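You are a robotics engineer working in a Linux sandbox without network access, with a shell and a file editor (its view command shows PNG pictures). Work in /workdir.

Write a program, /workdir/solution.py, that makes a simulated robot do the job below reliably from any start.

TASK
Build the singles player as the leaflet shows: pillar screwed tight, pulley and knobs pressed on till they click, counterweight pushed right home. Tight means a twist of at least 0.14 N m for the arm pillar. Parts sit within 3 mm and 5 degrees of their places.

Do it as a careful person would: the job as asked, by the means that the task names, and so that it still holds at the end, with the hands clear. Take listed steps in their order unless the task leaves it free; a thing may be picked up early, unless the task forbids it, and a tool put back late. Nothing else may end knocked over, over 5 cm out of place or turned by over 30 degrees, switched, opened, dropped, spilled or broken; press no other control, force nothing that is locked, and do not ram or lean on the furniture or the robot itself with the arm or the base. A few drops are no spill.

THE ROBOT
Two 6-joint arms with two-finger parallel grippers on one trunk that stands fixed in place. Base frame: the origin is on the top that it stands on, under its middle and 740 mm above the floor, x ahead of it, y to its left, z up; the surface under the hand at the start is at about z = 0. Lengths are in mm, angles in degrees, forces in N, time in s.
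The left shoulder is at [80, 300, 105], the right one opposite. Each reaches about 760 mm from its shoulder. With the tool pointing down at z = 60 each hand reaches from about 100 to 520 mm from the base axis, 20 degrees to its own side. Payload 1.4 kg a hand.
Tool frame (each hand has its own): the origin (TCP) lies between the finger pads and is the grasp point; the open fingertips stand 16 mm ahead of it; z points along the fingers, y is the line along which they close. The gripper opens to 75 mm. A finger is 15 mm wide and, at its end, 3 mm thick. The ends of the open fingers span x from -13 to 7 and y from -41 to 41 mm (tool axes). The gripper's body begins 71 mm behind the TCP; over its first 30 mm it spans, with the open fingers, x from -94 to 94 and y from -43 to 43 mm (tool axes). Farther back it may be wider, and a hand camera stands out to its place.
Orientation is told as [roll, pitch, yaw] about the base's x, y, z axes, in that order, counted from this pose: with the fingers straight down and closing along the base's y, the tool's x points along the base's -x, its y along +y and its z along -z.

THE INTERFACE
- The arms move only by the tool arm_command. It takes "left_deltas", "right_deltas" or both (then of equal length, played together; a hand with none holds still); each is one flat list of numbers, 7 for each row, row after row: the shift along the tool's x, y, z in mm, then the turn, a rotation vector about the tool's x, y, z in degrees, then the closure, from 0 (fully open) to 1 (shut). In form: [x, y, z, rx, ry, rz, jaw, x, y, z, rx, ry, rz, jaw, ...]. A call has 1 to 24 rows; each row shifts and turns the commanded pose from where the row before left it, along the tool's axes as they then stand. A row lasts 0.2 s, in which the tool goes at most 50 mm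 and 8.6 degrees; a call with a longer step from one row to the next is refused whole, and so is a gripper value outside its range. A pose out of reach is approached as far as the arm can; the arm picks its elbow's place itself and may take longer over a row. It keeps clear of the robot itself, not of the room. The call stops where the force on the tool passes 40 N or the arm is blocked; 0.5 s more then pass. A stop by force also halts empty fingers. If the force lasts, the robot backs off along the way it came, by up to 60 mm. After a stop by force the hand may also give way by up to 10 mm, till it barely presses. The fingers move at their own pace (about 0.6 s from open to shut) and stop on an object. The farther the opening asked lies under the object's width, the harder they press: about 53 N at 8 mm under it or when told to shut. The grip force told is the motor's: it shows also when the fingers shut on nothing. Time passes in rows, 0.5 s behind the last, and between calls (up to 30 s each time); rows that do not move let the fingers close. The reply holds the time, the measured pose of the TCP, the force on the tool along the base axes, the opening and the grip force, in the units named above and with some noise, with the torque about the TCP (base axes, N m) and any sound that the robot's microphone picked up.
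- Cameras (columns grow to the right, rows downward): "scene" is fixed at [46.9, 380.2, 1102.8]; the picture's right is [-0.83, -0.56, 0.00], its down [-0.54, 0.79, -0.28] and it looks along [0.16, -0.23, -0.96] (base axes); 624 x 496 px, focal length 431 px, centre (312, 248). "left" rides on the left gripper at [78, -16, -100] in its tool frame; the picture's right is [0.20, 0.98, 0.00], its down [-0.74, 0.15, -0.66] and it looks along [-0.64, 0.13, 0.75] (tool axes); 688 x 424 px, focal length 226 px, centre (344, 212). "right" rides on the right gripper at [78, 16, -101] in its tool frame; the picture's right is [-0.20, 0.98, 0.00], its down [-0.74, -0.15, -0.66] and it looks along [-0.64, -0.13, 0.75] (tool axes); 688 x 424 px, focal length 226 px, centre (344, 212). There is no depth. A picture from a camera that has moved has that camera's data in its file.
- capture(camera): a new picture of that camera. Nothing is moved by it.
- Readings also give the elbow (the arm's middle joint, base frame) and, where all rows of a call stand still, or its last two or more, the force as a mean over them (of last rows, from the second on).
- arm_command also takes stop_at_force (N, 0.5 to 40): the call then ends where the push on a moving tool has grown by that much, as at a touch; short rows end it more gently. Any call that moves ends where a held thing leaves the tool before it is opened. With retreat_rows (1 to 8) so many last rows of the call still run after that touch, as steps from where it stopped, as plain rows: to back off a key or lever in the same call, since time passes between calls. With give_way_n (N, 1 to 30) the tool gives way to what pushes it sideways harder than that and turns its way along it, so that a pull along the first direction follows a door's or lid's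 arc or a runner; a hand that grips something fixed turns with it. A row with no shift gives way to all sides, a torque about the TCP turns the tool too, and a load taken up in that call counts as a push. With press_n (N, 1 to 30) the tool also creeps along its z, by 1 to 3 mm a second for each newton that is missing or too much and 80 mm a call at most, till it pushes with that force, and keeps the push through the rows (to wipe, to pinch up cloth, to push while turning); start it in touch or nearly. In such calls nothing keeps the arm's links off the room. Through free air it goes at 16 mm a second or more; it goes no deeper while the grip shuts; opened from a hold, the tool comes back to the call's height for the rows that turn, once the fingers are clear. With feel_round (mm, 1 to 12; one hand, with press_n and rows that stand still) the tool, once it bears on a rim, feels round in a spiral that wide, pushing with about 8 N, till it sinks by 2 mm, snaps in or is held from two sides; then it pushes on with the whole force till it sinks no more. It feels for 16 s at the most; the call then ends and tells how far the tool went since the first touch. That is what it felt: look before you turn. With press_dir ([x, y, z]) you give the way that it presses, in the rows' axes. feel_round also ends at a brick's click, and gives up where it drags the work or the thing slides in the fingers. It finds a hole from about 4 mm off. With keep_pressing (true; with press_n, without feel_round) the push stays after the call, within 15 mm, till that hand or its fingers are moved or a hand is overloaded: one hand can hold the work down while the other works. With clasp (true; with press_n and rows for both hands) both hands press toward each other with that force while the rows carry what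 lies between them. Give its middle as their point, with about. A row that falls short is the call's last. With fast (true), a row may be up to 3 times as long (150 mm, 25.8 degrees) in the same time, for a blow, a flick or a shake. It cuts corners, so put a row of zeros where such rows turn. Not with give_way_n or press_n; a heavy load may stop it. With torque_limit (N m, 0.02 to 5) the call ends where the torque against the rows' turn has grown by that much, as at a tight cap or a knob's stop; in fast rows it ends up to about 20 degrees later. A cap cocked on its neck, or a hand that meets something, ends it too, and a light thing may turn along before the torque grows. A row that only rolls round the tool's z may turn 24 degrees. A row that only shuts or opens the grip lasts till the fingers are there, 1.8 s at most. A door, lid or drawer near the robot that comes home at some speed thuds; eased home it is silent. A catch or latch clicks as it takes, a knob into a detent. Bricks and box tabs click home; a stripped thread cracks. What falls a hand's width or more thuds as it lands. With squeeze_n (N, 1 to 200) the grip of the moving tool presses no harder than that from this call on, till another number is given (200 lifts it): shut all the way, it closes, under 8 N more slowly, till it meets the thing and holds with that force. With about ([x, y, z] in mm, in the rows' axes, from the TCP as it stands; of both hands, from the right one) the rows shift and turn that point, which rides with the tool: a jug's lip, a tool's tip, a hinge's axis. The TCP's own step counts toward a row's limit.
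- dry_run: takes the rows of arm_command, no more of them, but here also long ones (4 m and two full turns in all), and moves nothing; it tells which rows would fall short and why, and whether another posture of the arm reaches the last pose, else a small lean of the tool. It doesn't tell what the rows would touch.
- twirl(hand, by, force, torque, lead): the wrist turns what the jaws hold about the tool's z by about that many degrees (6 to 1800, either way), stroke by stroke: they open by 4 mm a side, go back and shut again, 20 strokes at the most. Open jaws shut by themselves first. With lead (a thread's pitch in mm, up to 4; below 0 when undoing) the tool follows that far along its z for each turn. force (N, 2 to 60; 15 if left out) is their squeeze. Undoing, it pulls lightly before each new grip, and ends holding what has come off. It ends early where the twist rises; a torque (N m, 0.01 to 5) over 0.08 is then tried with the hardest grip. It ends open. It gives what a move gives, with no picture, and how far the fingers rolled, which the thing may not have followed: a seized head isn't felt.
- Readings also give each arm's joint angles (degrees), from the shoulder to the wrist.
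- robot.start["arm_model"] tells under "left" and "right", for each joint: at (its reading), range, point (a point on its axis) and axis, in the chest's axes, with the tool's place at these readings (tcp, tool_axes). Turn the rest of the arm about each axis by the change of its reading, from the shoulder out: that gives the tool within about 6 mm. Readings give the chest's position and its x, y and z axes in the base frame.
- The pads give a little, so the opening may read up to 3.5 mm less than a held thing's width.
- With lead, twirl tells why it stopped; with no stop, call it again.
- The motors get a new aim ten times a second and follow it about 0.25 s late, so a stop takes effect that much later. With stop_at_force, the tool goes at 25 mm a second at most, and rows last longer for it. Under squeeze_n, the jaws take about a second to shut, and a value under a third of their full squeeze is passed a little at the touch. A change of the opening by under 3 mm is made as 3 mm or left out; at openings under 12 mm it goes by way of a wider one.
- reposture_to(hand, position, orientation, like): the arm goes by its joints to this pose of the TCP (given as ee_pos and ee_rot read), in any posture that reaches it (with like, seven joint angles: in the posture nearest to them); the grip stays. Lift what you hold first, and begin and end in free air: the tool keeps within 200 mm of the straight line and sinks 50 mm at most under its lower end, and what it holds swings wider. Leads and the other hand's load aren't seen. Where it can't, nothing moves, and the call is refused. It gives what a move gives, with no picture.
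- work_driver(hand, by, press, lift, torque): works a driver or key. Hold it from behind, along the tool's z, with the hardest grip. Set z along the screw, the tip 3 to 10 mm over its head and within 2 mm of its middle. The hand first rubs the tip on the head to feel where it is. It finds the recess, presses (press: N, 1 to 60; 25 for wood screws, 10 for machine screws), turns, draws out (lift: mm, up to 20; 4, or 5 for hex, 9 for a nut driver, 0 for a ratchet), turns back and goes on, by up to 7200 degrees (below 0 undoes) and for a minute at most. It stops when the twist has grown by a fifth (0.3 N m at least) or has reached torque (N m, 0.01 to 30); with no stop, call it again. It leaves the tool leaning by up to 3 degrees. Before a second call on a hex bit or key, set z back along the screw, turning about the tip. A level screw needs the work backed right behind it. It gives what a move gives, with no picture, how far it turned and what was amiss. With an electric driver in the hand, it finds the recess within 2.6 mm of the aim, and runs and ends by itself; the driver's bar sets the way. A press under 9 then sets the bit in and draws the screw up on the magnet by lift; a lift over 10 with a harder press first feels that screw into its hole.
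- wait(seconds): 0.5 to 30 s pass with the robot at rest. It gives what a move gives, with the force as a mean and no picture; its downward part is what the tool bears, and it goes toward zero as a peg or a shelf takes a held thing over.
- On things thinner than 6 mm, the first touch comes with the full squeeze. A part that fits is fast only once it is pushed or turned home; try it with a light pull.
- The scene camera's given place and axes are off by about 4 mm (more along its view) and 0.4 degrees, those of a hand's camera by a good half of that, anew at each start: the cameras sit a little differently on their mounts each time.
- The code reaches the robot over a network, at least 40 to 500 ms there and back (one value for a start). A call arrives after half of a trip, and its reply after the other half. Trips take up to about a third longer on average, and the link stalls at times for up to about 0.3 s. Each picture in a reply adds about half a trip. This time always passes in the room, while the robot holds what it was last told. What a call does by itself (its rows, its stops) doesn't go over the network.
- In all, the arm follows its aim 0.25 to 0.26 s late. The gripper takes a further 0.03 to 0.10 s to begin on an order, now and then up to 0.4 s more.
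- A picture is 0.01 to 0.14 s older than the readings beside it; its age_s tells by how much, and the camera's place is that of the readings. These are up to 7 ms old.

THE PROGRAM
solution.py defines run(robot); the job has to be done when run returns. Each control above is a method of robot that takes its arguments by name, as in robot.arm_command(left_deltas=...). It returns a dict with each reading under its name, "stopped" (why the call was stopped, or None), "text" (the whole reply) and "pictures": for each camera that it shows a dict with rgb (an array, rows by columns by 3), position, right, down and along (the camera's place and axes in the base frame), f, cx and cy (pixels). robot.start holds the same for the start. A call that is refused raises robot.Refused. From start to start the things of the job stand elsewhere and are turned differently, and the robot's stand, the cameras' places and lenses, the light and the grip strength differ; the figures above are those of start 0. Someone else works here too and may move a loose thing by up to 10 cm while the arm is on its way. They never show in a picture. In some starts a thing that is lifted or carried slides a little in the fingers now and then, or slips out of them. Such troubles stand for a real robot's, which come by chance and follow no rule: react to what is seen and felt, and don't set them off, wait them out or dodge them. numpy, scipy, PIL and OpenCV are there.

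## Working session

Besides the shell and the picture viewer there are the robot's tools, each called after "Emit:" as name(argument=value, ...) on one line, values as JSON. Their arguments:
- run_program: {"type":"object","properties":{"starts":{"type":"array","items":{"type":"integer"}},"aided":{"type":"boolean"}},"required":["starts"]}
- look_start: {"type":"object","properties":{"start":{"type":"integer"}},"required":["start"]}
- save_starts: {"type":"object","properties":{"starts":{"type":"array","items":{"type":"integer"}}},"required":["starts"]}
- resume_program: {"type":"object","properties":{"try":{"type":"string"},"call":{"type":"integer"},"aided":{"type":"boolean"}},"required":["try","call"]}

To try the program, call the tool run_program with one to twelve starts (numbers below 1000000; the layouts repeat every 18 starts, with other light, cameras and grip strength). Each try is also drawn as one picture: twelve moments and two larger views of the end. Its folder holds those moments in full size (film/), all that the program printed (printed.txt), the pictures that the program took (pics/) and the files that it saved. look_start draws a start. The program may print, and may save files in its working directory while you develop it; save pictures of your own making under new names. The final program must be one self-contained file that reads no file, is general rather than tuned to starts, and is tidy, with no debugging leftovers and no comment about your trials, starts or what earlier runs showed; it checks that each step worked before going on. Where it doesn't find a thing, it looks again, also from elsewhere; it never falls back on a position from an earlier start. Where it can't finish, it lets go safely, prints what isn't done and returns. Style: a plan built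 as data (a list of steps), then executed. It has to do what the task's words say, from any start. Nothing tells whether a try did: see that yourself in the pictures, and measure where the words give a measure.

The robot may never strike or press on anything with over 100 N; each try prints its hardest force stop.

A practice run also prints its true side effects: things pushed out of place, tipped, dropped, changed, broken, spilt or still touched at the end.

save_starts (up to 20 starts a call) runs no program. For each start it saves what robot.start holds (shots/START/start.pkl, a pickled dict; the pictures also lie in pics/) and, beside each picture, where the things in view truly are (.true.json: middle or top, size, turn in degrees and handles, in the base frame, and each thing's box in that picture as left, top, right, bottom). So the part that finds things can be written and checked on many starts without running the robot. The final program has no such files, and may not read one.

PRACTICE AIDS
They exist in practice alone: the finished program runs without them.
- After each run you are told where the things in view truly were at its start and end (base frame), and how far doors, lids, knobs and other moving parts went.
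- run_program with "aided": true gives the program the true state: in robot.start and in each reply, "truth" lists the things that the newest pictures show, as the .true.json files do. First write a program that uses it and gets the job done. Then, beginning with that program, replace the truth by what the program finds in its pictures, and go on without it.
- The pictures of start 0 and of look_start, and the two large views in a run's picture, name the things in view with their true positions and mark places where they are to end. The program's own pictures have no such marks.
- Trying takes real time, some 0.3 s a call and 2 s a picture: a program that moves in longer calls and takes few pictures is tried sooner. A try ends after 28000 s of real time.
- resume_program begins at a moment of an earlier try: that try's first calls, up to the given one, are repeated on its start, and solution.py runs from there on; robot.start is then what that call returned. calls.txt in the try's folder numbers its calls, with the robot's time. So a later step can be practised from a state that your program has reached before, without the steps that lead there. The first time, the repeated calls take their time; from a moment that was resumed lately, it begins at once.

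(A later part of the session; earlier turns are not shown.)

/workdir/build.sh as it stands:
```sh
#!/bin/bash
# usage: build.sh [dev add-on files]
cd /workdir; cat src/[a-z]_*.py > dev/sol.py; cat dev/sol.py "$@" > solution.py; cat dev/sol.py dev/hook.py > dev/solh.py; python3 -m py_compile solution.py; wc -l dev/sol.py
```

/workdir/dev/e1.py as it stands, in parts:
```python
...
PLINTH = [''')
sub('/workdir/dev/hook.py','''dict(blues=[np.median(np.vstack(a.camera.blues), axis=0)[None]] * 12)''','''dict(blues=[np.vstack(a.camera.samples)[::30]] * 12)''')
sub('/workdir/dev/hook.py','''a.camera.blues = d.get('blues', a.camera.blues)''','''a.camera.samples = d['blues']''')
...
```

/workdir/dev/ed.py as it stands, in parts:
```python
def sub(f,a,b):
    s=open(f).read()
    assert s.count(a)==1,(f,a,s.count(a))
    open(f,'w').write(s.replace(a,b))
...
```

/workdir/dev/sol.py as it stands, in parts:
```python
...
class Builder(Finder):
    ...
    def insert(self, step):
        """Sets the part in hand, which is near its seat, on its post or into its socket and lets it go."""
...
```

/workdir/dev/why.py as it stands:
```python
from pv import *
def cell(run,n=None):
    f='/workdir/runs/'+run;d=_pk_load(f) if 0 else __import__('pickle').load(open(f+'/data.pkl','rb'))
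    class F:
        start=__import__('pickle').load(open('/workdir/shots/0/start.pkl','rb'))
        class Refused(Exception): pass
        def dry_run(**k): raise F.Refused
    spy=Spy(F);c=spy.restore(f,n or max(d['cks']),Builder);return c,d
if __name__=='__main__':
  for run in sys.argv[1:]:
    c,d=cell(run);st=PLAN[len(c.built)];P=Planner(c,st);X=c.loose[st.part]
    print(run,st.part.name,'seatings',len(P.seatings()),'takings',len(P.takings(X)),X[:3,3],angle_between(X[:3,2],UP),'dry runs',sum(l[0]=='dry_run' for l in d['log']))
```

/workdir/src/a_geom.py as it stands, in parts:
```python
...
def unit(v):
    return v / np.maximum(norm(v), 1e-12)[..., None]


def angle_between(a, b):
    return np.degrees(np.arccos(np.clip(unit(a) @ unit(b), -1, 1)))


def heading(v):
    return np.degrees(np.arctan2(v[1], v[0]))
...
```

```bash
cd /workdir; cat src/h_job.py
```

```text
# ---------------------------------------------------------------- taking parts and fitting them

THREAD = 1080.      # how far the pillar turns till it is down


def lined_up(part, X, goal):
    """Of all the poses in which the part would look as at `goal`, the one nearest to X."""
    if part.two_faced and X[:3, 2] @ goal[:3, 2] < 0:
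        goal = goal @ shift(z=2 * part.solids[0].middle[2]) @ rx(180)
    M = inv(goal) @ X
    yaw = heading((M[0, 0] + M[1, 1], M[1, 0] - M[0, 1]))
    return goal @ rz(np.round(yaw * part.folds / 360) * 360 / part.folds if part.folds else yaw)


def offset(part, X, goal):
    """How the part at X is shifted and turned from the goal, along the goal's axes."""
    return untwist(inv(goal) @ lined_up(part, goal, X))


class Builder(Finder):
    def __init__(self, robot):
        super().__init__(robot)
        self.taken = None       # the hold on the part in hand, as it was when the fingers shut
        self.held = None        # that hold as last seen
        self.fast = False       # whether the present step's part is known to be tight, or to go no further
        self.last_at = None     # where that part was last
        self.shunned = []       # poses of the tool at which something went wrong

    @property
    def clicked(self):
        return self.sounds[-1:] in (['snap'], ['click'])

    # Looking closely

    def inspect(self, view, part, screens=()):
        """Measures how the part sits in the fingers; it takes plain evidence to believe that it has slid or swung."""
        T = self.held.arm.tool(view.q)

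        def refit(X, spread, about=T, rounds=COARSE, swell=.005):
            return fit([view], part.solids, X, spread, about, rounds, screens, swell)

        def better(old, new, by):
            return new if new.support * min(1, 1.1 * new.count / max(old.count, 1)) > old.support + by else old

        was = T @ inv(self.held.grip)
        seen = refit(was, (2, 1, 2, .1, .1, .1), T, COARSE if self.held is self.taken else COARSE[4:], .022)
        if part is TONE_ARM:        # the fingers hold its round pivot, so they don't set its turn
            for yaw in (0, -7, 7):
                seen = better(seen, refit(was @ rz(yaw), (1.5, 1.5, 1.5, 1, 1, 4), was), .01)
            was = seen.pose
        seen = better(seen, refit(was, (8, 1.5, 8, .1, .1, .1)), .05)
        starts = [seen.pose] + [T @ shift(z=slide) @ ry(swing) @ inv(self.taken.grip)
                                for slide in (0, 7) for swing in (-20, 0, 20) if seen.support < .4]
        seen = better(seen, max((refit(X, (6, 1.5, 6, 2, 8, 2)) for X in starts), key=SUPPORT), .1)
        if seen.support < .25:
            raise Trouble(f'the {part.name} is not to be seen in the fingers')
        self.held = replace(self.held, grip=inv(seen.pose) @ T)
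        return seen

    def sight_seat(self, view, step, screens):
        """The step's seat as this picture tells it."""
        model = PLINTH + placed(self.assembly(), inv(self.plinth))
        about = self.plinth @ shift(*step.seat[:3, 3])
        seen = fit([view], model, self.plinth, (5, 5, 4, 1, 1, 1.5), about, screens=screens)
        if seen.support < .52:
            seen = max(seen, *(fit([view], model, shift(*way * 9) @ self.plinth, (6, 6, 4, 1, 1, 4), about, screens=screens)
                               for way in circle(1, 0, 6)), key=SUPPORT)
        if seen.support < .42:
            raise Adrift('the plinth is not where it was')
        if norm(move(seen.pose @ inv(self.plinth), about[:3, 3])[:2] - about[:2, 3]) > 3.5:
            self.plinth = levelled(seen.pose, PLINTH_TOP)
        return seen.pose @ step.seat

    def sight_both(self, step):
        """Sees the part in hand and its seat in one picture. Gives the tool's pose that would seat it, and the seat."""
        arm, part = self.held.arm, step.part
        view = self.look(arm)
        self.inspect(view, part, placed(PLINTH, self.plinth) + self.assembly())
        seat = self.sight_seat(view, step, placed(self.load(part), arm.tool()))
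        return self.aim_for(part, seat), seat

    def check(self, step, arm):
        """Looks at the part on its post or in its socket. Gives its pose and its seat's."""
        part, view = step.part, self.look(arm)
        seat = self.sight_seat(view, step, placed(part.solids, self.loose[part]))
        screens = placed(PLINTH[:1] + placed(self.assembly(), inv(self.plinth)), seat @ inv(step.seat))
        finds = []
        for short in np.arange(0, step.travel, 4):
            seen = fit([view], part.solids, seat @ shift(z=short), (.8, .8, 4, 1, 1, 3), seat @ shift(z=short),
                       screens=screens, swell=.01)
            finds.append(Find(self.rated([view], part, seen, screens), seen.pose, seen.support))
        merit, X, _ = max(finds, key=MERIT)
        if merit < .42:
            raise Astray(f'the {part.name} is not in its place')
        self.loose[part] = self.plinth @ step.seat @ inv(seat) @ X
        return X, seat

    # Taking and putting

    def load(self, part):
        return placed(part.solids, inv(self.held.grip))

    def aim_for(self, part, X):
        """The tool's pose that brings the held part to X, or to a pose as good."""
        arm, grip = self.held.arm, self.held.grip
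        return lined_up(part, arm.tool() @ inv(grip), X) @ grip

    def proud(self, part):
        """How far the fingertips reach below the held part: it is let go that far above its seat."""
        T = self.held.arm.tool()
        return np.clip(part.lowest(T @ inv(self.held.grip)) - move(T, FINGER)[:, 2].min() + 1, 0, 4)

    def reach(self, arm, T, load=()):
        q = arm.solve(T, .5)
        if q is None:
            raise Trouble(f'the {arm.name} arm cannot reach there')
        self.park(self.other(arm))
        self.travel(arm, q, load)

    def hover(self, hold, height=HOVER):
        """Brings the open hand over a hold."""
        hold.arm.jaw = hold.opening
        self.reach(hold.arm, shift(z=height) @ hold.tool)

    def descend(self, arm, goal):
        """Lowers the open fingers round a part."""
        arm.glide(shift(z=12) @ goal, 12)
        arm.glide(goal, 5)
        if arm.tool()[2, 3] - goal[2, 3] > 4:
            raise Trouble('the fingers have come down on something')
        arm.settle(goal, 1.3)

    def withdraw(self, arm, height=HOVER):
        """Lifts the hand straight up, as far as it can; at the end of its reach it draws in as it rises."""
        paths = (arm.straight(shift(z=height * share) @ arm.tool(), step=12) for share in (1, .7, .4))
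        return arm.drive(next(filter(None, paths), None) or joint_path(arm, [arm.q, raised(arm, arm.q, height)], 12, 3))

    def grasp(self, part, hold):
        arm = hold.arm
        self.descend(arm, hold.tool)
        miss = untwist(inv(hold.tool) @ arm.tool())
        arm.grip(0, squeeze_n=200)
        if not -5 < arm.width - hold.width < 2.5:
            raise Trouble(f'the {part.name} is not rightly between the fingers')
        self.taken = self.held = replace(hold, grip=hold.grip @ shift(miss[0], 0, miss[2]))
        del self.loose[part]

    def side_views(self, part, hold):
        """A picture with the hand turned aside, if the part lies where one picture can't tell its height and slant."""
        arm, X = hold.arm, hold.pose
        for angle in () if self.lies_low(part, X) and self.off_edge(part, X, 3) else (50, -50):
            q = arm.solve(shift(z=HOVER + 15) @ hold.tool @ rz(angle))
            if q is not None and self.room(arm, q, self.obstacles(arm, parked=True), 10) >= 10:
                with suppress(Trouble):
                    self.reach(arm, arm.tool(q))
                    return [self.look(arm)]
        return []

    def pick(self, part, hold):
        """Takes the part up, unless a close look shows that it lies otherwise than was planned for."""
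        arm, views = hold.arm, self.side_views(part, hold)
        self.hover(hold)
        self.study([*views, self.look(arm)], part)
        change = offset(part, self.loose[part], hold.pose)
        if norm(change[:3]) > 9 or norm(change[3:]) > 11:
            return False
        self.grasp(part, replace(hold, pose=hold.pose @ twist(change)))
        if not self.withdraw(arm):
            raise Trouble(f'the {part.name} did not come up')
        self.inspect(self.look(arm), part)
        return True

    def let_go(self, part, X):
        """Opens the fingers and draws the hand back, leaving the part at X."""
        arm, width = self.held.arm, self.held.width
        self.loose[part], self.taken, self.held = X, None, None
        arm.grip(width + SLACK)
        self.withdraw(arm)

    def put_down(self, part, hold):
        arm = hold.arm
        self.reach(arm, shift(z=HOVER) @ hold.tool, self.load(part))
        self.inspect(self.look(arm), part)
        goal = self.aim_for(part, hold.pose)
        goal = goal if arm.straight(shift(z=6) @ goal) and arm.solve(goal) is not None else hold.tool
        arm.glide(shift(z=6) @ goal, 12)
        arm.settle(shift(z=6) @ goal, 1.5)
        arm.push(goal, -UP, 3, 3)
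        arm.ease()
        X = arm.tool() @ inv(self.held.grip)
        self.let_go(part, self.laid(part, untilted(squared(part, X) if X[2, 2] < .7 else X), part.middle(X)))
        self.study([self.look(arm)], part)

    # Fitting

    def offer(self, step, aside):
        """Brings the part to just short of where it first touches. Gives the tool's goal and the way to it."""
        arm = self.held.arm
        goal, seat = self.sight_both(step)
        way, aside = -seat[:3, 2], shift(*seat[:3, :2] @ aside)
        arm.glide(shift(*-way * (step.travel + 8.5)) @ aside @ goal, 6)
        arm.creep(aside @ goal, way, step.travel + 4.5)
        return aside @ self.sight_both(step)[0], way

    def enter(self, step, goal, way):
        """Lets the part find its post or socket under a light push. Gives how far it stays short of its seat."""
        arm = self.held.arm
        free = arm.creep(goal, way, step.travel - 2.5)
        if step.how == 'squeeze':
            arm.push(shift(*-way * (step.stiff - 3)) @ goal, way, 3.5)
            arm.ease()
            return (self.sight_both(step)[0] - arm.tool())[:3, 3] @ way
        short = arm.push(goal, way, 4) if free else step.travel
        if short > (step.travel + step.stiff) / 2:
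            arm.ease()
            arm.send([arm.aim] * 3, press_n=8, press_dir=(way @ arm.tool()[:3, :3]).tolist(), feel_round=9)
            arm.recentre()
            short = arm.push(goal, way, 4)
        return short

    def press(self, step, goal, way):
        """Pushes the part home. Gives how far it stays short."""
        return 0. if self.clicked else self.held.arm.push(goal, way, step.force, 9 if step.how == 'click' else 2)

    def insert(self, step):
        """Sets the part in hand, which is near its seat, on its post or into its socket and lets it go."""
        arm, part = self.held.arm, step.part
        for aside in ((0, 0), (0, 0), (0, 1.5), (0, -1.5), (1.5, 0), (-1.5, 0)):
            goal, way = self.offer(step, aside)
            short = self.enter(step, goal, way)
            entered = short < (step.travel + step.stiff + self.proud(part)) / 2
            if entered and (step.how in ('press', 'click') or step.how == 'slip' and short > 1.5):
                short = self.press(step, goal, way)
                entered = short < (4 + self.proud(part) if step.how == 'slip' else step.travel - 4)
            arm.ease()
            if entered and norm(np.cross((arm.tool() - goal)[:3, 3], way)) < 9:
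                return self.let_go(part, self.plinth @ step.seat @ shift(z=max(short, 0)))
            arm.glide(shift(*-way * (step.travel + 8 - short)) @ arm.tool(), 4, 0 * way)
        raise Trouble(f'the {part.name} does not go on')

    def reseat(self, step):
        """Takes hold of a part that is not quite in its seat, and pushes it home or sets it on anew."""
        part, hold = step.part, self.seating(step)
        self.hover(hold, step.travel + STANDOFF)
        X, seat = self.check(step, hold.arm)
        self.grasp(part, replace(hold, pose=lined_up(part, hold.pose, X)))
        _, _, short, _, _, yaw = offset(part, X, seat)
        askew = part is TONE_ARM and abs(yaw) > 2.5       # its tube lies on the rest or beside it
        if not askew:
            short = self.press(step, self.aim_for(part, seat), -seat[:3, 2])
            hold.arm.ease()
        self.fast = short < 1 and not askew
        if askew or step.how == 'slip' and short > 2 + self.proud(part) or step.how == 'click' and not self.clicked:
            self.withdraw(hold.arm, step.travel + 8 - max(short, 0))
            return self.insert(step)
        self.let_go(part, self.plinth @ step.seat @ shift(z=max(short, 0)))

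    def stroke(self, hold, seat, span, squeeze, torque, pace):
        """Grips the pillar and turns it by the span, or till the twist rises by that torque. Gives how far it got."""
        arm = hold.arm
        arc = [arm.solve(seat @ rz(-angle) @ hold.grip, .3) for angle in np.linspace(0, span, int(span / pace) + 1)]
        if any(q is None for q in arc):
            raise Trouble(f'the {arm.name} arm cannot turn there')
        arm.settle(seat @ hold.grip, 1.5)
        arm.grip(0, squeeze_n=squeeze)
        if abs(arm.width - hold.width + 1) > 4:
            raise Trouble('the pillar is not between the fingers')
        stopped = not arm.drive(arc[1:], arm.strain_for(-3 * UP, arm.q), torque_limit=torque)
        back = np.argmin(norm(np.array(arc) - arm.q))
        arm.ease()
        arm.grip(hold.width + 8, squeeze_n=200)
        arm.drive(arc[back::-1][::int(8 / pace)] + arc[:1])
        return back * span / (len(arc) - 1), stopped

    def screw(self, step):
        """Runs the pillar down with a light grip, tightens it with a firm one, and tries whether it is tight."""
        stroke = Planner(self, step).strokes()
        hold, span, turned, self.fast = stroke[0], 10 * (len(stroke) - 1), 0, False
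        self.hover(hold, 24)
        seat = shift(z=3) @ self.check(step, hold.arm)[1]
        self.descend(hold.arm, seat @ hold.grip)
        while not self.fast and turned < 2 * THREAD:
            angle, stopped = self.stroke(hold, seat, span, 15, .1, 8)
            turned += max(angle, 30)
            if stopped or turned > THREAD + 60:
                turned += self.stroke(hold, seat, min(span, 45), 200, .3, 2.5)[0]
                angle, stopped = self.stroke(hold, seat, min(span, 25), 200, .17, 2.5)
                self.fast = stopped and angle < 15
        hold.arm.grip(hold.width + SLACK)
        self.withdraw(hold.arm)

    def squeeze(self, step):
        """Pushes the weight home between the fingers, the other one bearing on the tone arm's pivot."""
        part = step.part
        planned = np.clip(offset(part, self.loose[part], self.plinth @ step.seat)[2], 0, step.travel - 2)
        hold = Planner(self, step, self.shunned).pinch(planned)
        arm = hold.arm
        self.hover(hold, 30)
        X, seat = self.check(step, arm)
        short, home = offset(part, X, seat)[2], PIVOT_TO_WEIGHT + WEIGHT_LENGTH

        def astride(gap):
            return seat @ shift(z=(gap + planned) / 2) @ hold.grip

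        self.descend(arm, astride(short))
        for gap in np.linspace(short, 0, 5)[1:]:
            arm.jaw = home + gap - 2
            arm.glide(astride(gap), 3, np.zeros(3))
        arm.grip(0, squeeze_n=45)
        self.fast = abs(arm.width - home + 1.5) < 2.5
        arm.grip(home + SLACK, squeeze_n=200)
        self.withdraw(arm)

    # The course of a step

    def seating(self, step):
        planner = Planner(self, step, self.shunned)
        return planner.match(planner.seatings())[0]

    def on_post(self, step, X):
        miss = offset(step.part, X, self.plinth @ step.seat)
        return norm(miss[:2]) < 5 and -4 < miss[2] < step.travel + 1 and norm(miss[3:5]) < 8

    def bring(self, step):
        """Carries the part to its seat, or to where it can be taken in a way that suits the seat."""
        part = step.part
        take, put, final = Planner(self, step, self.shunned).next_carry(self.loose[part])
        if not self.pick(part, take):
            return
        self.fast = False
        if final:
            self.reach(put.arm, put.pose @ shift(z=step.travel + STANDOFF) @ put.grip, self.load(part))
            self.insert(step)
        else:
            self.put_down(part, put)

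    def finish(self, step):
        """Checks the part in its seat and does what it still needs. Tells whether it needed nothing."""
        part, place = step.part, step.part.middle(self.plinth @ step.seat)
        arm = min(self.arms, key=lambda arm: norm(arm.tool()[:3, 3] - place))
        if norm(arm.tool()[:3, 3] - place) > 110:
            hold = self.seating(step)
            arm = hold.arm
            self.hover(hold, max(HOVER, step.travel + STANDOFF))
        miss = offset(part, *self.check(step, arm))
        fast = self.clicked if step.how == 'click' else self.fast
        if abs(miss[5]) < 3.5 and (miss[2] < 3 if fast else miss[2] < 2 and step.how in ('slip', 'press')):
            return True
        {'screw': self.screw, 'squeeze': self.squeeze}.get(step.how, self.reseat)(step)
        return False

    def recover(self, step, trouble):
        """Gets the hands free again after trouble; a part that is still held goes back to where it was."""
        part = step.part
        arm = max(self.arms, key=lambda arm: abs(arm.q - PARKED).max())
        if isinstance(trouble, Astray):
            self.loose.pop(part, None)
        else:
            self.shunned.append(arm.tool())
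        if self.held and abs(arm.width - self.held.width) > 7:
            self.last_at, self.taken, self.held = arm.tool()[:3, 3], None, None
            if norm(self.last_at - (self.plinth @ step.seat)[:3, 3]) < 70:
                self.loose[part] = self.plinth @ step.seat
        if not self.held:
            arm.grip(max(arm.width + SLACK * SNUG, arm.jaw), squeeze_n=200)
        if arm.tool()[2, 3] < 140 and not self.withdraw(arm) and arm.stopped:
            raise Trouble(f'the {arm.name} arm was stopped as it drew back')
        if isinstance(trouble, Adrift):
            self.refind_plinth()
        if self.held:
            self.put_down(part, Planner(self, step).way_out(self.taken))

    def advance(self, step):
        """Does the next thing that the step needs. Tells whether the step is done."""
        part = step.part
        if part not in self.loose:
            self.seek([part], self.last_at)
        if part not in self.loose:
            self.loose = {}
            self.seek([other for other in PARTS if all(other is not done.part for done in self.built)])
        if part not in self.loose:
            raise Astray(f'the {part.name} is nowhere to be seen')
        self.last_at = part.middle(self.loose[part])
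        if self.on_post(step, self.loose[part]):
            return self.finish(step)
        self.bring(step)
        return False

    def carry_out(self, step):
        """Works at a step till it is done; it gives up after too much trouble, or the same trouble too often."""
        troubles, pending, self.fast, self.shunned, self.last_at = [], None, False, [], None
        self.sounds.clear()
        for _ in range(24):
            try:
                if pending:
                    self.recover(step, pending)
                    if troubles.count(str(pending)) > 3:
                        break
                pending = None
                if self.advance(step):
                    del self.loose[step.part]
                    self.built.append(step)
                    return
            except Trouble as trouble:
                troubles, pending = [*troubles, str(trouble)], trouble
        raise Trouble(troubles[-1] if troubles else f'the {step.part.name} does not seat')

    def prepare(self):
        self.get_bearings()
        self.calibrate()
        self.seek(PARTS, known=self.views)

    def clear_hands(self):
        """Sets down what may still be held, and draws both arms back."""
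        if self.held:
            arm = self.held.arm
            with suppress(Trouble):
                arm.push(shift(z=-arm.tool()[2, 3]) @ arm.tool(), -UP, 3)
            arm.grip(self.held.opening)
            self.withdraw(arm)
        for arm in self.arms:
            with suppress(Trouble):
                self.park(arm)


def run(robot):
    builder = Builder(robot)
    try:
        builder.prepare()
        for step in PLAN:
            builder.carry_out(step)
    except (Trouble, robot.Refused) as trouble:
        left = ', '.join(step.part.name for step in PLAN if step not in builder.built)
        print(f'Stopped, as {trouble}. Not fitted: {left}.')
    if builder.leaflet is not None:
        builder.clear_hands()
```

```bash
cd /workdir; cat dev/hook.py dev/log.py; cat dev/st1.py; cat dev/dt3.py; cat dev/ed.py
```

```text
# ======== development hook
import pickle as _pk, time as _time
np.set_printoptions(suppress=True, precision=2, linewidth=200)
_LOG = []
def say(*a, end='\n', **k):
    t = ' '.join(map(str, a)) + end; _LOG.append(t)
    if ECHO: print(t, end='')
    else: open('log.txt', 'a').write(t)
ECHO = not __import__('os').path.exists('solution.py') or __name__ in ('solution', 'solh', '__main__')
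class Spy:
    def __init__(s, robot):
        s.r = robot; s.start = robot.start; s.Refused = robot.Refused; s.log = []; s.cks = {}; s.n0 = 0; s.truth = {}; s.last = robot.start; s.t0 = _time.time()
        s.note(robot.start)
    @property
    def n(s): return s.n0 + len(s.log)
    def checkpoint(s, c):
        arms = [{k: copy.deepcopy(v) for k, v in a.__dict__.items() if k not in ("robot", "camera_body", "camera", "sounds")} | dict(blues=[np.vstack(a.camera.samples)[::30]] * 12) for a in c.arms]
        s.cks[s.n] = dict(arms=arms, mat=c.mat, plinth=c.plinth, leaflet=c.leaflet, loose={p.name: X for p, X in c.loose.items()}, built=len(c.built), truth=copy.deepcopy(s.truth))
        say(f'== checkpoint {s.n}: built {len(c.built)}')
    def restore(s, folder, n, cls):
        ck = _pk.load(open(folder + '/data.pkl', 'rb'))['cks'][n]; s.n0 = n
        c = cls.__new__(cls); st = s.start; s.start = _pk.load(open('/workdir/shots/0/start.pkl', 'rb')); c.__init__(s); s.start = st
        for a, d in zip(c.arms, ck['arms']): a.__dict__.update(d); a.camera.samples = d['blues']
        c.mat, c.plinth, c.leaflet, c.built = ck['mat'], ck['plinth'], ck['leaflet'], PLAN[:ck['built']]
        c.loose = {p: ck['loose'][p.name] for p in PARTS if p.name in ck['loose']}; s.truth = ck['truth']
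        if 't' not in s.last: s.last = dict(t=0)
        return c
    def note(s, r):
        for t in r.get('truth') or []: s.truth[t['name']] = t
    def __getattr__(s, name):
        def call(**k):
            r = getattr(s.r, name)(**k); s.note(r)
            if 't' in r: s.last = r
            s.log.append((name, k, {a: b for a, b in r.items() if a != 'pictures'}, {c: {a: b for a, b in p.items() if a != 'rgb'} for c, p in r.get('pictures', {}).items()}))
            extra = [l for l in r['text'].split('\n') if not re.match(r'(t:|head|left_|right_|chest|left joints|right joints|stops so far)', l)]
            if r['stopped']: extra.append('STOPPED ' + r['stopped'][:90])
            if extra and name not in ('capture', 'dry_run'): say(f'   [{s.n}]', name, *[f'{a}={b}' for a, b in k.items() if 'deltas' not in a and a != 'press_dir'], ':', ' | '.join(extra))
            return r
        return call
    def save(s, **more):
        _pk.dump(dict(log=s.log, cks=s.cks, n0=s.n0, start={a: b for a, b in s.start.items() if a != 'pictures'}, **more), open('data.pkl', 'wb'))
        print('calls', len(s.log), 'pictures', sum(l[0] == 'capture' for l in s.log), 'wall', round(_time.time() - s.t0), 'cpu', round(_time.process_time()), 'sim', s.last['t'])
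def true_pose(part, t, cell):
    c = np.array(t['centre'], float); R = rz(t['yaw'])
    if t['tilt'] > 60: R = R @ (rx(-90) if part is WEIGHT else ry(-90))
    elif t['tilt'] > 3:
        g = np.array([cell.on_mat(c + d) - cell.on_mat(c - d) for d in np.eye(3)[:2]]); R = rz(heading(g)) @ ry(-t['tilt'])
    P = dots_of(part.solids)
    return shift(*c) @ R @ shift(*-(P.min(0) + P.max(0)) / 2)
def true_fix(c, T):
    t = T['walnut plinth']; c.plinth = shift(*t['centre'][:2], PLINTH_TOP) @ rz(t['yaw'])
    t = T['counterweight']; t = T.get('blue work mat', dict(centre=[t['centre'][0], t['centre'][1] + 275])); c.mat = shift(*t['centre'][:2], MAT_TOP)
    t = T.get('singles player leaflet', dict(centre=[t['centre'][0] + 280, t['centre'][1]], yaw=-90)); c.leaflet = shift(*t['centre'][:2]) @ rz(t['yaw'] + 90) @ shift(-96)
class Replay:
    """Gives back the replies of an earlier try."""
    class Refused(Exception): pass
    def __init__(s, folder, n=0):
        import glob
        d = _pk.load(open(folder + '/data.pkl', 'rb')); s.log = d['log']; s.i = n - d['n0']; s.folder = folder
        files = sorted(glob.glob(folder + '/pics/*.png'), key=lambda f: int(f.split('/')[-1].split('_')[0]))
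        s.start = dict(d['start'], pictures={})
        for f in files:
            if f.split('/')[-1].startswith('000_'):
                import json; s.start['pictures'][f.split('_')[-1][:-4]] = dict({k: np.array(v) for k, v in json.load(open(f[:-3] + 'json')).items()}, rgb=cv2.imread(f)[..., ::-1].copy())
        shots = [i for i, l in enumerate(s.log) if l[0] == 'capture']
        s.files = dict(zip(shots, files[len(files) - len(shots):]))
    def __getattr__(s, name):
        def call(**k):
            if s.i >= len(s.log): raise SystemExit('end of log')
            n, _, r, pics = s.log[s.i]
            if n != name: raise SystemExit(f'diverged at {s.i}: {name} for {n}')
            r = dict(r, pictures={c: dict(p, rgb=cv2.imread(s.files[s.i])[..., ::-1].copy()) for c, p in pics.items()}); s.i += 1
            return r
        return call


def _r(x, n=1): return np.round(np.asarray(x, float), n) + 0
def _true(c, part, extra=False):
    T = c.robot.truth; t = T.get(part.name)
    if not t or 'walnut plinth' not in T: return ''
    p = T['walnut plinth']; P = shift(*p['centre'][:2], PLINTH_TOP) @ rz(p['yaw'])
    seat = P @ _SEATS[part.name]; D = dots_of(part.solids)
    rel = np.array(t['centre']) - move(seat, (D.min(0) + D.max(0)) / 2)
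    return f" TRUE {t['centre'] if norm(rel) > 70 else 'rel' + str(_r(rel @ seat[:3, :3]))} yaw {t['yaw']} tilt {t['tilt']}" + (f" plinth {p['centre'][:2]} {p['yaw']}" if extra else '')
_SEATS = {s.part.name: s.seat for s in PLAN}
def _line(c, what, *a): say(f'[{c.robot.n} t{c.robot.last["t"]:.0f}] {what}', *a)
def _wrap(cls, name):
    def deco(after):
        f = getattr(cls, name)
        def g(self, *a, **k):
            r = f(self, *a, **k); after(self, r, *a, **k); return r
        setattr(cls, name, g)
    return deco
_M = []; _T = []
_fit = fit
_F = []
def fit(*a, **k):
    r = _fit(*a, **k); _F.append(r); del _F[:-12]; return r
@_wrap(Finder, 'rated')
def _(c, r, views, part, seen, screens): _M.append((r, seen.support))
_study0 = Finder.study
def _study(c, view, part):
    X = c.loose[part]; _M.clear()
    try: _study0(c, view, part)
    finally: _line(c, 'study', part.name.split()[-1], 'merit', _r(max(_M), 2), 'change', _r(offset(part, c.loose[part], X)) if part in c.loose else 'GONE', 'at', _r(part.middle(c.loose.get(part, X)), 0), round(angle_between(c.loose.get(part, X)[:3, 2], UP)), _true(c, part))
Finder.study = _study
@_wrap(Finder, 'find')
def _(c, r, part, views, chart, hint=None): _line(c, 'find', part.name, len(views), _r(r.merit, 2), *([_r(part.middle(r.pose), 0), round(angle_between(r.pose[:3, 2], UP))] if r.merit else []), _true(c, part))
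@_wrap(Builder, 'inspect')
def _(c, r, view, part, screens=()):
    T = c.held.arm.tool(view.q); _line(c, '  held', 'sup', _r(r.support, 2), r.count, 'slid', _r(untwist(inv(T) @ r.pose @ c.taken.grip)), _true(c, part) if screens else '')
_seat0 = Builder.sight_seat
def _seat(c, view, step, screens):
    P = c.plinth; _F.clear(); r = None
    try: r = _seat0(c, view, step, screens); return r
    finally: _line(c, '  seat', 'sup', _r([f.support for f in _F], 2), _r(untwist(inv(P @ step.seat) @ r)) if r is not None else 'GONE')
Builder.sight_seat = _seat
_check0 = Builder.check
def _check(c, step, arm):
    _M.clear(); r = None
    try: r = _check0(c, step, arm); return r
    finally: _line(c, 'check', step.part.name.split()[-1], 'merit', _r(max(_M or [0]), 2), _r(offset(step.part, *r)) if r else 'GONE', 'fast', c.fast, _true(c, step.part, True))
Builder.check = _check
@_wrap(Builder, 'grasp')
def _(c, r, part, hold): _line(c, 'grasp', hold.arm.name, 'lean', round(angle_between(-hold.tool[:3, 2], UP)), 'width', _r(hold.arm.width - hold.width), 'miss', _r(untwist(inv(hold.tool) @ hold.arm.tool())))
@_wrap(Arm, 'push')
def _(a, r, goal, way, most, beyond=1.5): say(f'    [{a.robot.n}] push', most, 'short', _r(r), 'miss', _r(untwist(inv(goal) @ a.tool())), 'f', a.robot.last[a.name + '_force'], *a.sounds)
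@_wrap(Arm, 'creep')
def _(a, r, goal, way, until):
    m = (a.tool() - goal)[:3, 3]; s = -m @ way; say(f'    [{a.robot.n}] creep', until, r, 'short', _r(s), 'lateral', _r((m + s * way) @ goal[:3, :3]), 'rot', _r(untwist(inv(goal) @ a.tool())[3:]))
@_wrap(Builder, 'enter')
def _(c, r, step, goal, way): _line(c, 'enter', _r(r), 'of', step.travel)
@_wrap(Builder, 'stroke')
def _(c, r, hold, seat, span, squeeze, torque, pace): _line(c, 'stroke', span, squeeze, torque, '->', r[0], r[1], *([c.look(hold.arm) and _true(c, PILLAR, True)] if LOOKS and squeeze > 50 else []))
@_wrap(Builder, 'squeeze')
def _(c, r, step): _line(c, 'squeezed', c.fast)
@_wrap(Arm, 'grip')
def _(a, r, width, **k):
    if k.get('squeeze_n') == 45: say('    width', a.width)
@_wrap(Planner, 'next_carry')
def _(p, r, X): _line(p.cell, 'plan', p.part.name, r[0].arm.name, 'final' if r[2] else 'to ' + str(_r(r[1].pose[:3, 3], 0)), 'cost', _r([r[0].cost, r[1].cost]), 'q', _r(r[0].arm.solve(r[0].tool), 0), _r(r[0].arm.solve(r[1].tool), 0))
_recover0 = Builder.recover
def _recover(c, step, trouble):
    _line(c, 'TROUBLE', step.part.name, trouble); _T.append(1); 'purpose' not in str(trouble) and len(_T) < 14 and print('T', c.robot.n, step.part.name.split()[-1], trouble); _recover0(c, step, trouble)
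    if c.robot.last['t'] - c.t0 > CAP: raise _Skip
class _Skip(Exception): pass
CAP = 420
Builder.recover = _recover
_carry0 = Builder.carry_out
def _carry(c, step):
    c.robot.checkpoint(c); c.t0 = c.robot.last['t']
    if step.part is WEIGHT and PLAN[8] not in c.built or step.part is TONE_ARM and not (PLAN[6] in c.built and PLAN[7] in c.built) or c.t0 > 2200: return print('LEFT OUT', step.part.name)
    try: _carry0(c, step)
    except (_Skip, Trouble) as e:
        print('FAILED', step.part.name, e); say('FAILED', step.part.name, e)
        if c.held: raise Trouble('held')
Builder.carry_out = _carry
_prepare0 = Builder.prepare
def _prepare(c):
    if RESUME:
        d = c.robot.restore(*RESUME, Builder); c.__dict__.update(d.__dict__); PLAN[:] = PLAN[len(c.built):]; return
    _prepare0(c); T = c.robot.truth
    if 'walnut plinth' in T:
        p = T['walnut plinth']; G = c.plinth @ inv(shift(*p['centre'][:2], PLINTH_TOP) @ rz(p['yaw']))
        say('gauge', untwist(inv(c.plinth) @ G @ c.plinth), *[_r(a.errors) for a in c.arms])
    if STEPS: PLAN[:] = [PLAN[i] for i in STEPS]
Builder.prepare = _prepare
STEPS = RESUME = None
LOOKS = True
_run = run
def run(robot):
    spy = Spy(robot)
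    try: _run(spy)
    finally:
        if not isinstance(robot, Replay): spy.save()
from why import *
import pickle,zlib,time
class F0:
    start=pickle.load(open('/workdir/shots/0/start.pkl','rb'))
    class Refused(Exception): pass
DS=pickle.load(open('/workdir/dev/ds/studies.pkl','rb'))
C=Builder(F0)
def setup(o):
    c=C;K=o['K'];c.mat,c.plinth,c.leaflet,c.built=K['mat'],K['plinth'],K['leaflet'],PLAN[:K['built']]
    c.loose={p:K['loose'][p.name] for p in PARTS if p.name in K['loose']}
    for a,e in zip(c.arms,o['errs']): a.errors=e
    arm=c.arms[o['arm']=='right'];v=View(dict(o['pic'],rgb=cv2.imread(o['file'])[...,::-1].copy()))
    v.names=np.frombuffer(zlib.decompress(o['names']),np.uint8).reshape(v.rgb.shape[:2]);v.arm,v.q,v.width=arm,o['q'],o['width'];v.beside=sum(c.other(arm).body(o['q2']),[]);arm.aim_view(v);v.T=o['T']
    return c,v,next(p for p in PARTS if p.name==o['part'])
def judge(o,part,X):
    t=o['t'];D=dots_of(part.solids);mid=move(X,(D.min(0)+D.max(0))/2);e=mid-t['centre']
    tilt=angle_between(X[:3,2],UP);tilt=min(tilt,180-tilt) if part.two_faced else tilt
    yaw=0
    if part is WEIGHT: yaw=(heading(X[:,2])+90)%180-90
    elif part is PILLAR: yaw=0
    elif part.folds: yaw=(heading(X[:,0])-t['yaw']+180/part.folds)%(360/part.folds)-180/part.folds
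    return np.r_[e,tilt-t['tilt'],yaw]
if __name__=='__main__':
    k,N=map(int,sys.argv[1:3]);t0=time.time();bad=0;n=0
    for o in DS[k::N]:
        if len(sys.argv)>3 and not re.search(sys.argv[3],o['part']): continue
        c,v,part=setup(o);n+=1
        try: c.study([v] if 'views' in Finder.study.__code__.co_varnames[:2] else v,part);e=judge(o,part,c.loose[part])
        except Trouble: e=None
        if e is None or norm(e[:2])>11 or abs(e[2])>3 or abs(e[3])>7 or abs(e[4])>7: bad+=1;print(o['run'][:3]+o['run'][9:],o['n'],o['part'],o['t']['tilt'],'ASTRAY' if e is None else e.round(0))
    print('bad',bad,'of',n,round(time.time()-t0))
from pl import *
def judge(part,X,t,c):
    P=dots_of(part.solids);m=move(X,(P.min(0)+P.max(0))/2);tilt=angle_between(X[:3,2],UP)
    if part.two_faced: tilt=min(tilt,180-tilt)
    e=norm(m-t['centre']);dy=0
    if part.folds: dy=(heading(X[:,0])-t['yaw']+180/part.folds)%(360/part.folds)-180/part.folds
    return e,tilt-t['tilt'],dy
if __name__=='__main__':
  for run in sys.argv[1:]:
    c,T=prep(run);t=time.time();R={};c.loose={};c.survey=lambda *a:[];o=[]
    p=T['walnut plinth'];G=shift(*p['centre'][:2],PLINTH_TOP)@rz(p['yaw'])@inv(c.plinth)
    f0=c.find
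    def find(p,*a): r=f0(p,*a);R.setdefault(p,r);return r
    c.find=find
    try: c.seek(PARTS,known=c.views)
    except Exception as e: o.append(repr(e))
    for p in SEARCH_ORDER:
        if p not in c.loose or p.name not in T: o.append(p.name.split()[-1]+' NONE');continue
        e,dt,dy=judge(p,G@R[p].pose,T[p.name],c)
        bad=e>8 or abs(dt)>8 or abs(dy)>4
        o.append(f"{p.name.split()[-1][:4]} {R[p][0]*100:.0f}"+(f' !e{e:.0f} t{dt:.0f} y{dy:.0f}!' if bad else ''))
    print(run[-2:],*o,round(time.time()-t),flush=True)
def sub(f,a,b):
    s=open(f).read()
    assert s.count(a)==1,(f,a,s.count(a))
    open(f,'w').write(s.replace(a,b))
A,B,C,D,E,F,G,H=['/workdir/src/'+n+'.py' for n in 'a_geom b_kit c_sight d_arm e_cell f_find g_plan h_job'.split()]
L='/workdir/dev/log.py'
```

```bash
cd /workdir; export OMP_NUM_THREADS=1 OPENBLAS_NUM_THREADS=1
grep -n "angle_between" src/*.py
python3 - <<'E'
import sys; sys.path.insert(0,'dev')
from ed import *
sub(A,'''def angle_between(a, b):
    return np.degrees(np.arccos(np.clip(unit(a) @ unit(b), -1, 1)))


''','')
sub('/workdir/dev/hook.py','_LOG = []\n','_LOG = []\ndef angle_between(a, b): return np.degrees(np.arccos(np.clip(unit(a) @ unit(b), -1, 1)))\n')
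E
./build.sh dev/hook.py dev/log.py; cd dev; (timeout 560 python3 st1.py 0 2 > /tmp/st1a.txt 2>&1 & timeout 560 python3 st1.py 1 2 > /tmp/st1b.txt 2>&1; wait); cat /tmp/st1a.txt /tmp/st1b.txt; cat dt.sh; ls prep | head -50
```

```text
src/a_geom.py:104:def angle_between(a, b):
2165 dev/sol.py
02363 192 platter hub 0 ASTRAY
02474 883 counterweight 90 [-1. -3. -4. -4. -1.]
bad 2 of 224 45
02363 177 platter hub 0 ASTRAY
02375 84 brass bearing 22 [-1.  1. -3. -7.  0.]
02485 486 arm rest 0 [  7. -10.   0.   0.   2.]
02493 86 brass bearing 22 [ -1.   0.  -3. -11.   0.]
bad 4 of 224 39
cd /workdir; (python3 dev/dt.py 015_start18 015_start19 015_start21 015_start22 > /tmp/a & python3 dev/dt.py 015_start23 015_start24 015_start25 015_start26 > /tmp/b; wait; cat /tmp/a /tmp/b)
017_start27.pkl
017_start28.pkl
017_start29.pkl
017_start30.pkl
017_start31.pkl
017_start32.pkl
017_start33.pkl
017_start34.pkl
017_start35.pkl
020_start36.pkl
020_start37.pkl
020_start38.pkl
020_start40.pkl
020_start41.pkl
020_start42.pkl
020_start43.pkl
020_start44.pkl
020_start45.pkl
```

```bash
cd /workdir; export OMP_NUM_THREADS=1 OPENBLAS_NUM_THREADS=1; cd dev; (timeout 570 python3 dt3.py 017_start27 017_start28 017_start29 017_start30 017_start31 017_start32 017_start33 017_start34 017_start35 > /tmp/a 2>&1 & timeout 570 python3 dt3.py 020_start36 020_start37 020_start38 020_start40 020_start41 020_start42 020_start43 020_start44 020_start45 > /tmp/b 2>&1; wait; cat /tmp/a /tmp/b)
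```

```text
27 plat 80 arm 84 hub 75 adap 86 whee 86 bear 88 knob 83 knob 91 pull 83 rest 65 !e5 t0 y88! coun 78 pill 80 24
28 plat 83 arm 81 hub 82 adap 84 whee 78 bear 87 knob 81 knob 88 pull 83 rest 84 coun 77 pill 74 17
29 plat 89 arm 82 hub 84 adap 83 whee 81 bear 89 knob 89 knob 89 pull 88 rest 73 coun 73 pill 85 24
30 plat 75 arm 76 hub 69 adap 83 whee 84 bear 77 knob 85 knob 91 pull 82 rest 76 !e0 t0 y20! coun 78 pill 70 58
31 plat 84 arm 85 hub 84 adap 87 whee 89 bear 89 knob 89 knob 91 pull 88 rest 84 !e3 t0 y10! coun 81 pill 73 21
32 plat 82 arm 80 hub 78 adap 86 whee 84 bear 78 knob 82 knob 84 pull 87 rest 82 coun 69 pill 77 10
33 plat 77 arm 74 hub 70 adap 82 whee 87 bear 80 knob 84 knob 88 pull 80 rest 83 coun 77 pill 77 82
34 plat 80 arm 73 hub NONE adap 86 whee 86 bear 85 knob 86 knob 92 pull 83 rest 75 coun 70 pill 80 93
35 plat 86 arm 82 hub 78 adap 89 whee 92 bear 79 knob 83 knob 92 pull 80 rest 84 coun 74 pill 76 20
36 plat 83 arm 84 hub 72 adap 91 whee 90 bear 79 knob 90 knob 90 pull 86 rest 87 coun 73 pill 79 11
37 plat 88 arm 84 hub 85 adap 89 whee 90 bear 81 knob 89 knob 89 pull 84 rest 85 coun 78 pill 84 11
38 plat 83 arm 76 hub 69 adap 81 whee 88 bear 84 knob 89 knob 84 pull 82 rest 72 coun 71 pill 69 52
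40 plat 79 arm 85 hub 77 adap 85 whee 84 bear 83 knob 91 knob 92 pull 80 rest 88 coun 81 pill 74 22
41 plat 86 arm 86 hub 83 adap 88 whee 91 bear 91 knob 89 knob 91 pull 82 rest 80 coun 82 pill 81 12
42 plat 84 arm 88 hub 82 adap 88 whee 90 bear 86 knob 88 knob 92 pull 88 rest 89 coun 86 pill 75 25
43 plat 79 arm 82 hub 75 adap 85 whee 87 bear 86 knob 90 knob 90 pull 83 rest 86 coun 82 pill 74 23
44 plat 80 arm 74 hub 73 adap 84 !e2 t180 y0! whee 83 bear 88 knob 74 knob 84 pull 88 rest 76 !e1 t0 y-7! coun 73 pill 61 45
45 plat 89 arm 87 hub 83 adap 84 whee 92 bear 88 knob 88 knob 91 pull 87 rest 72 coun 79 pill 86 48
```

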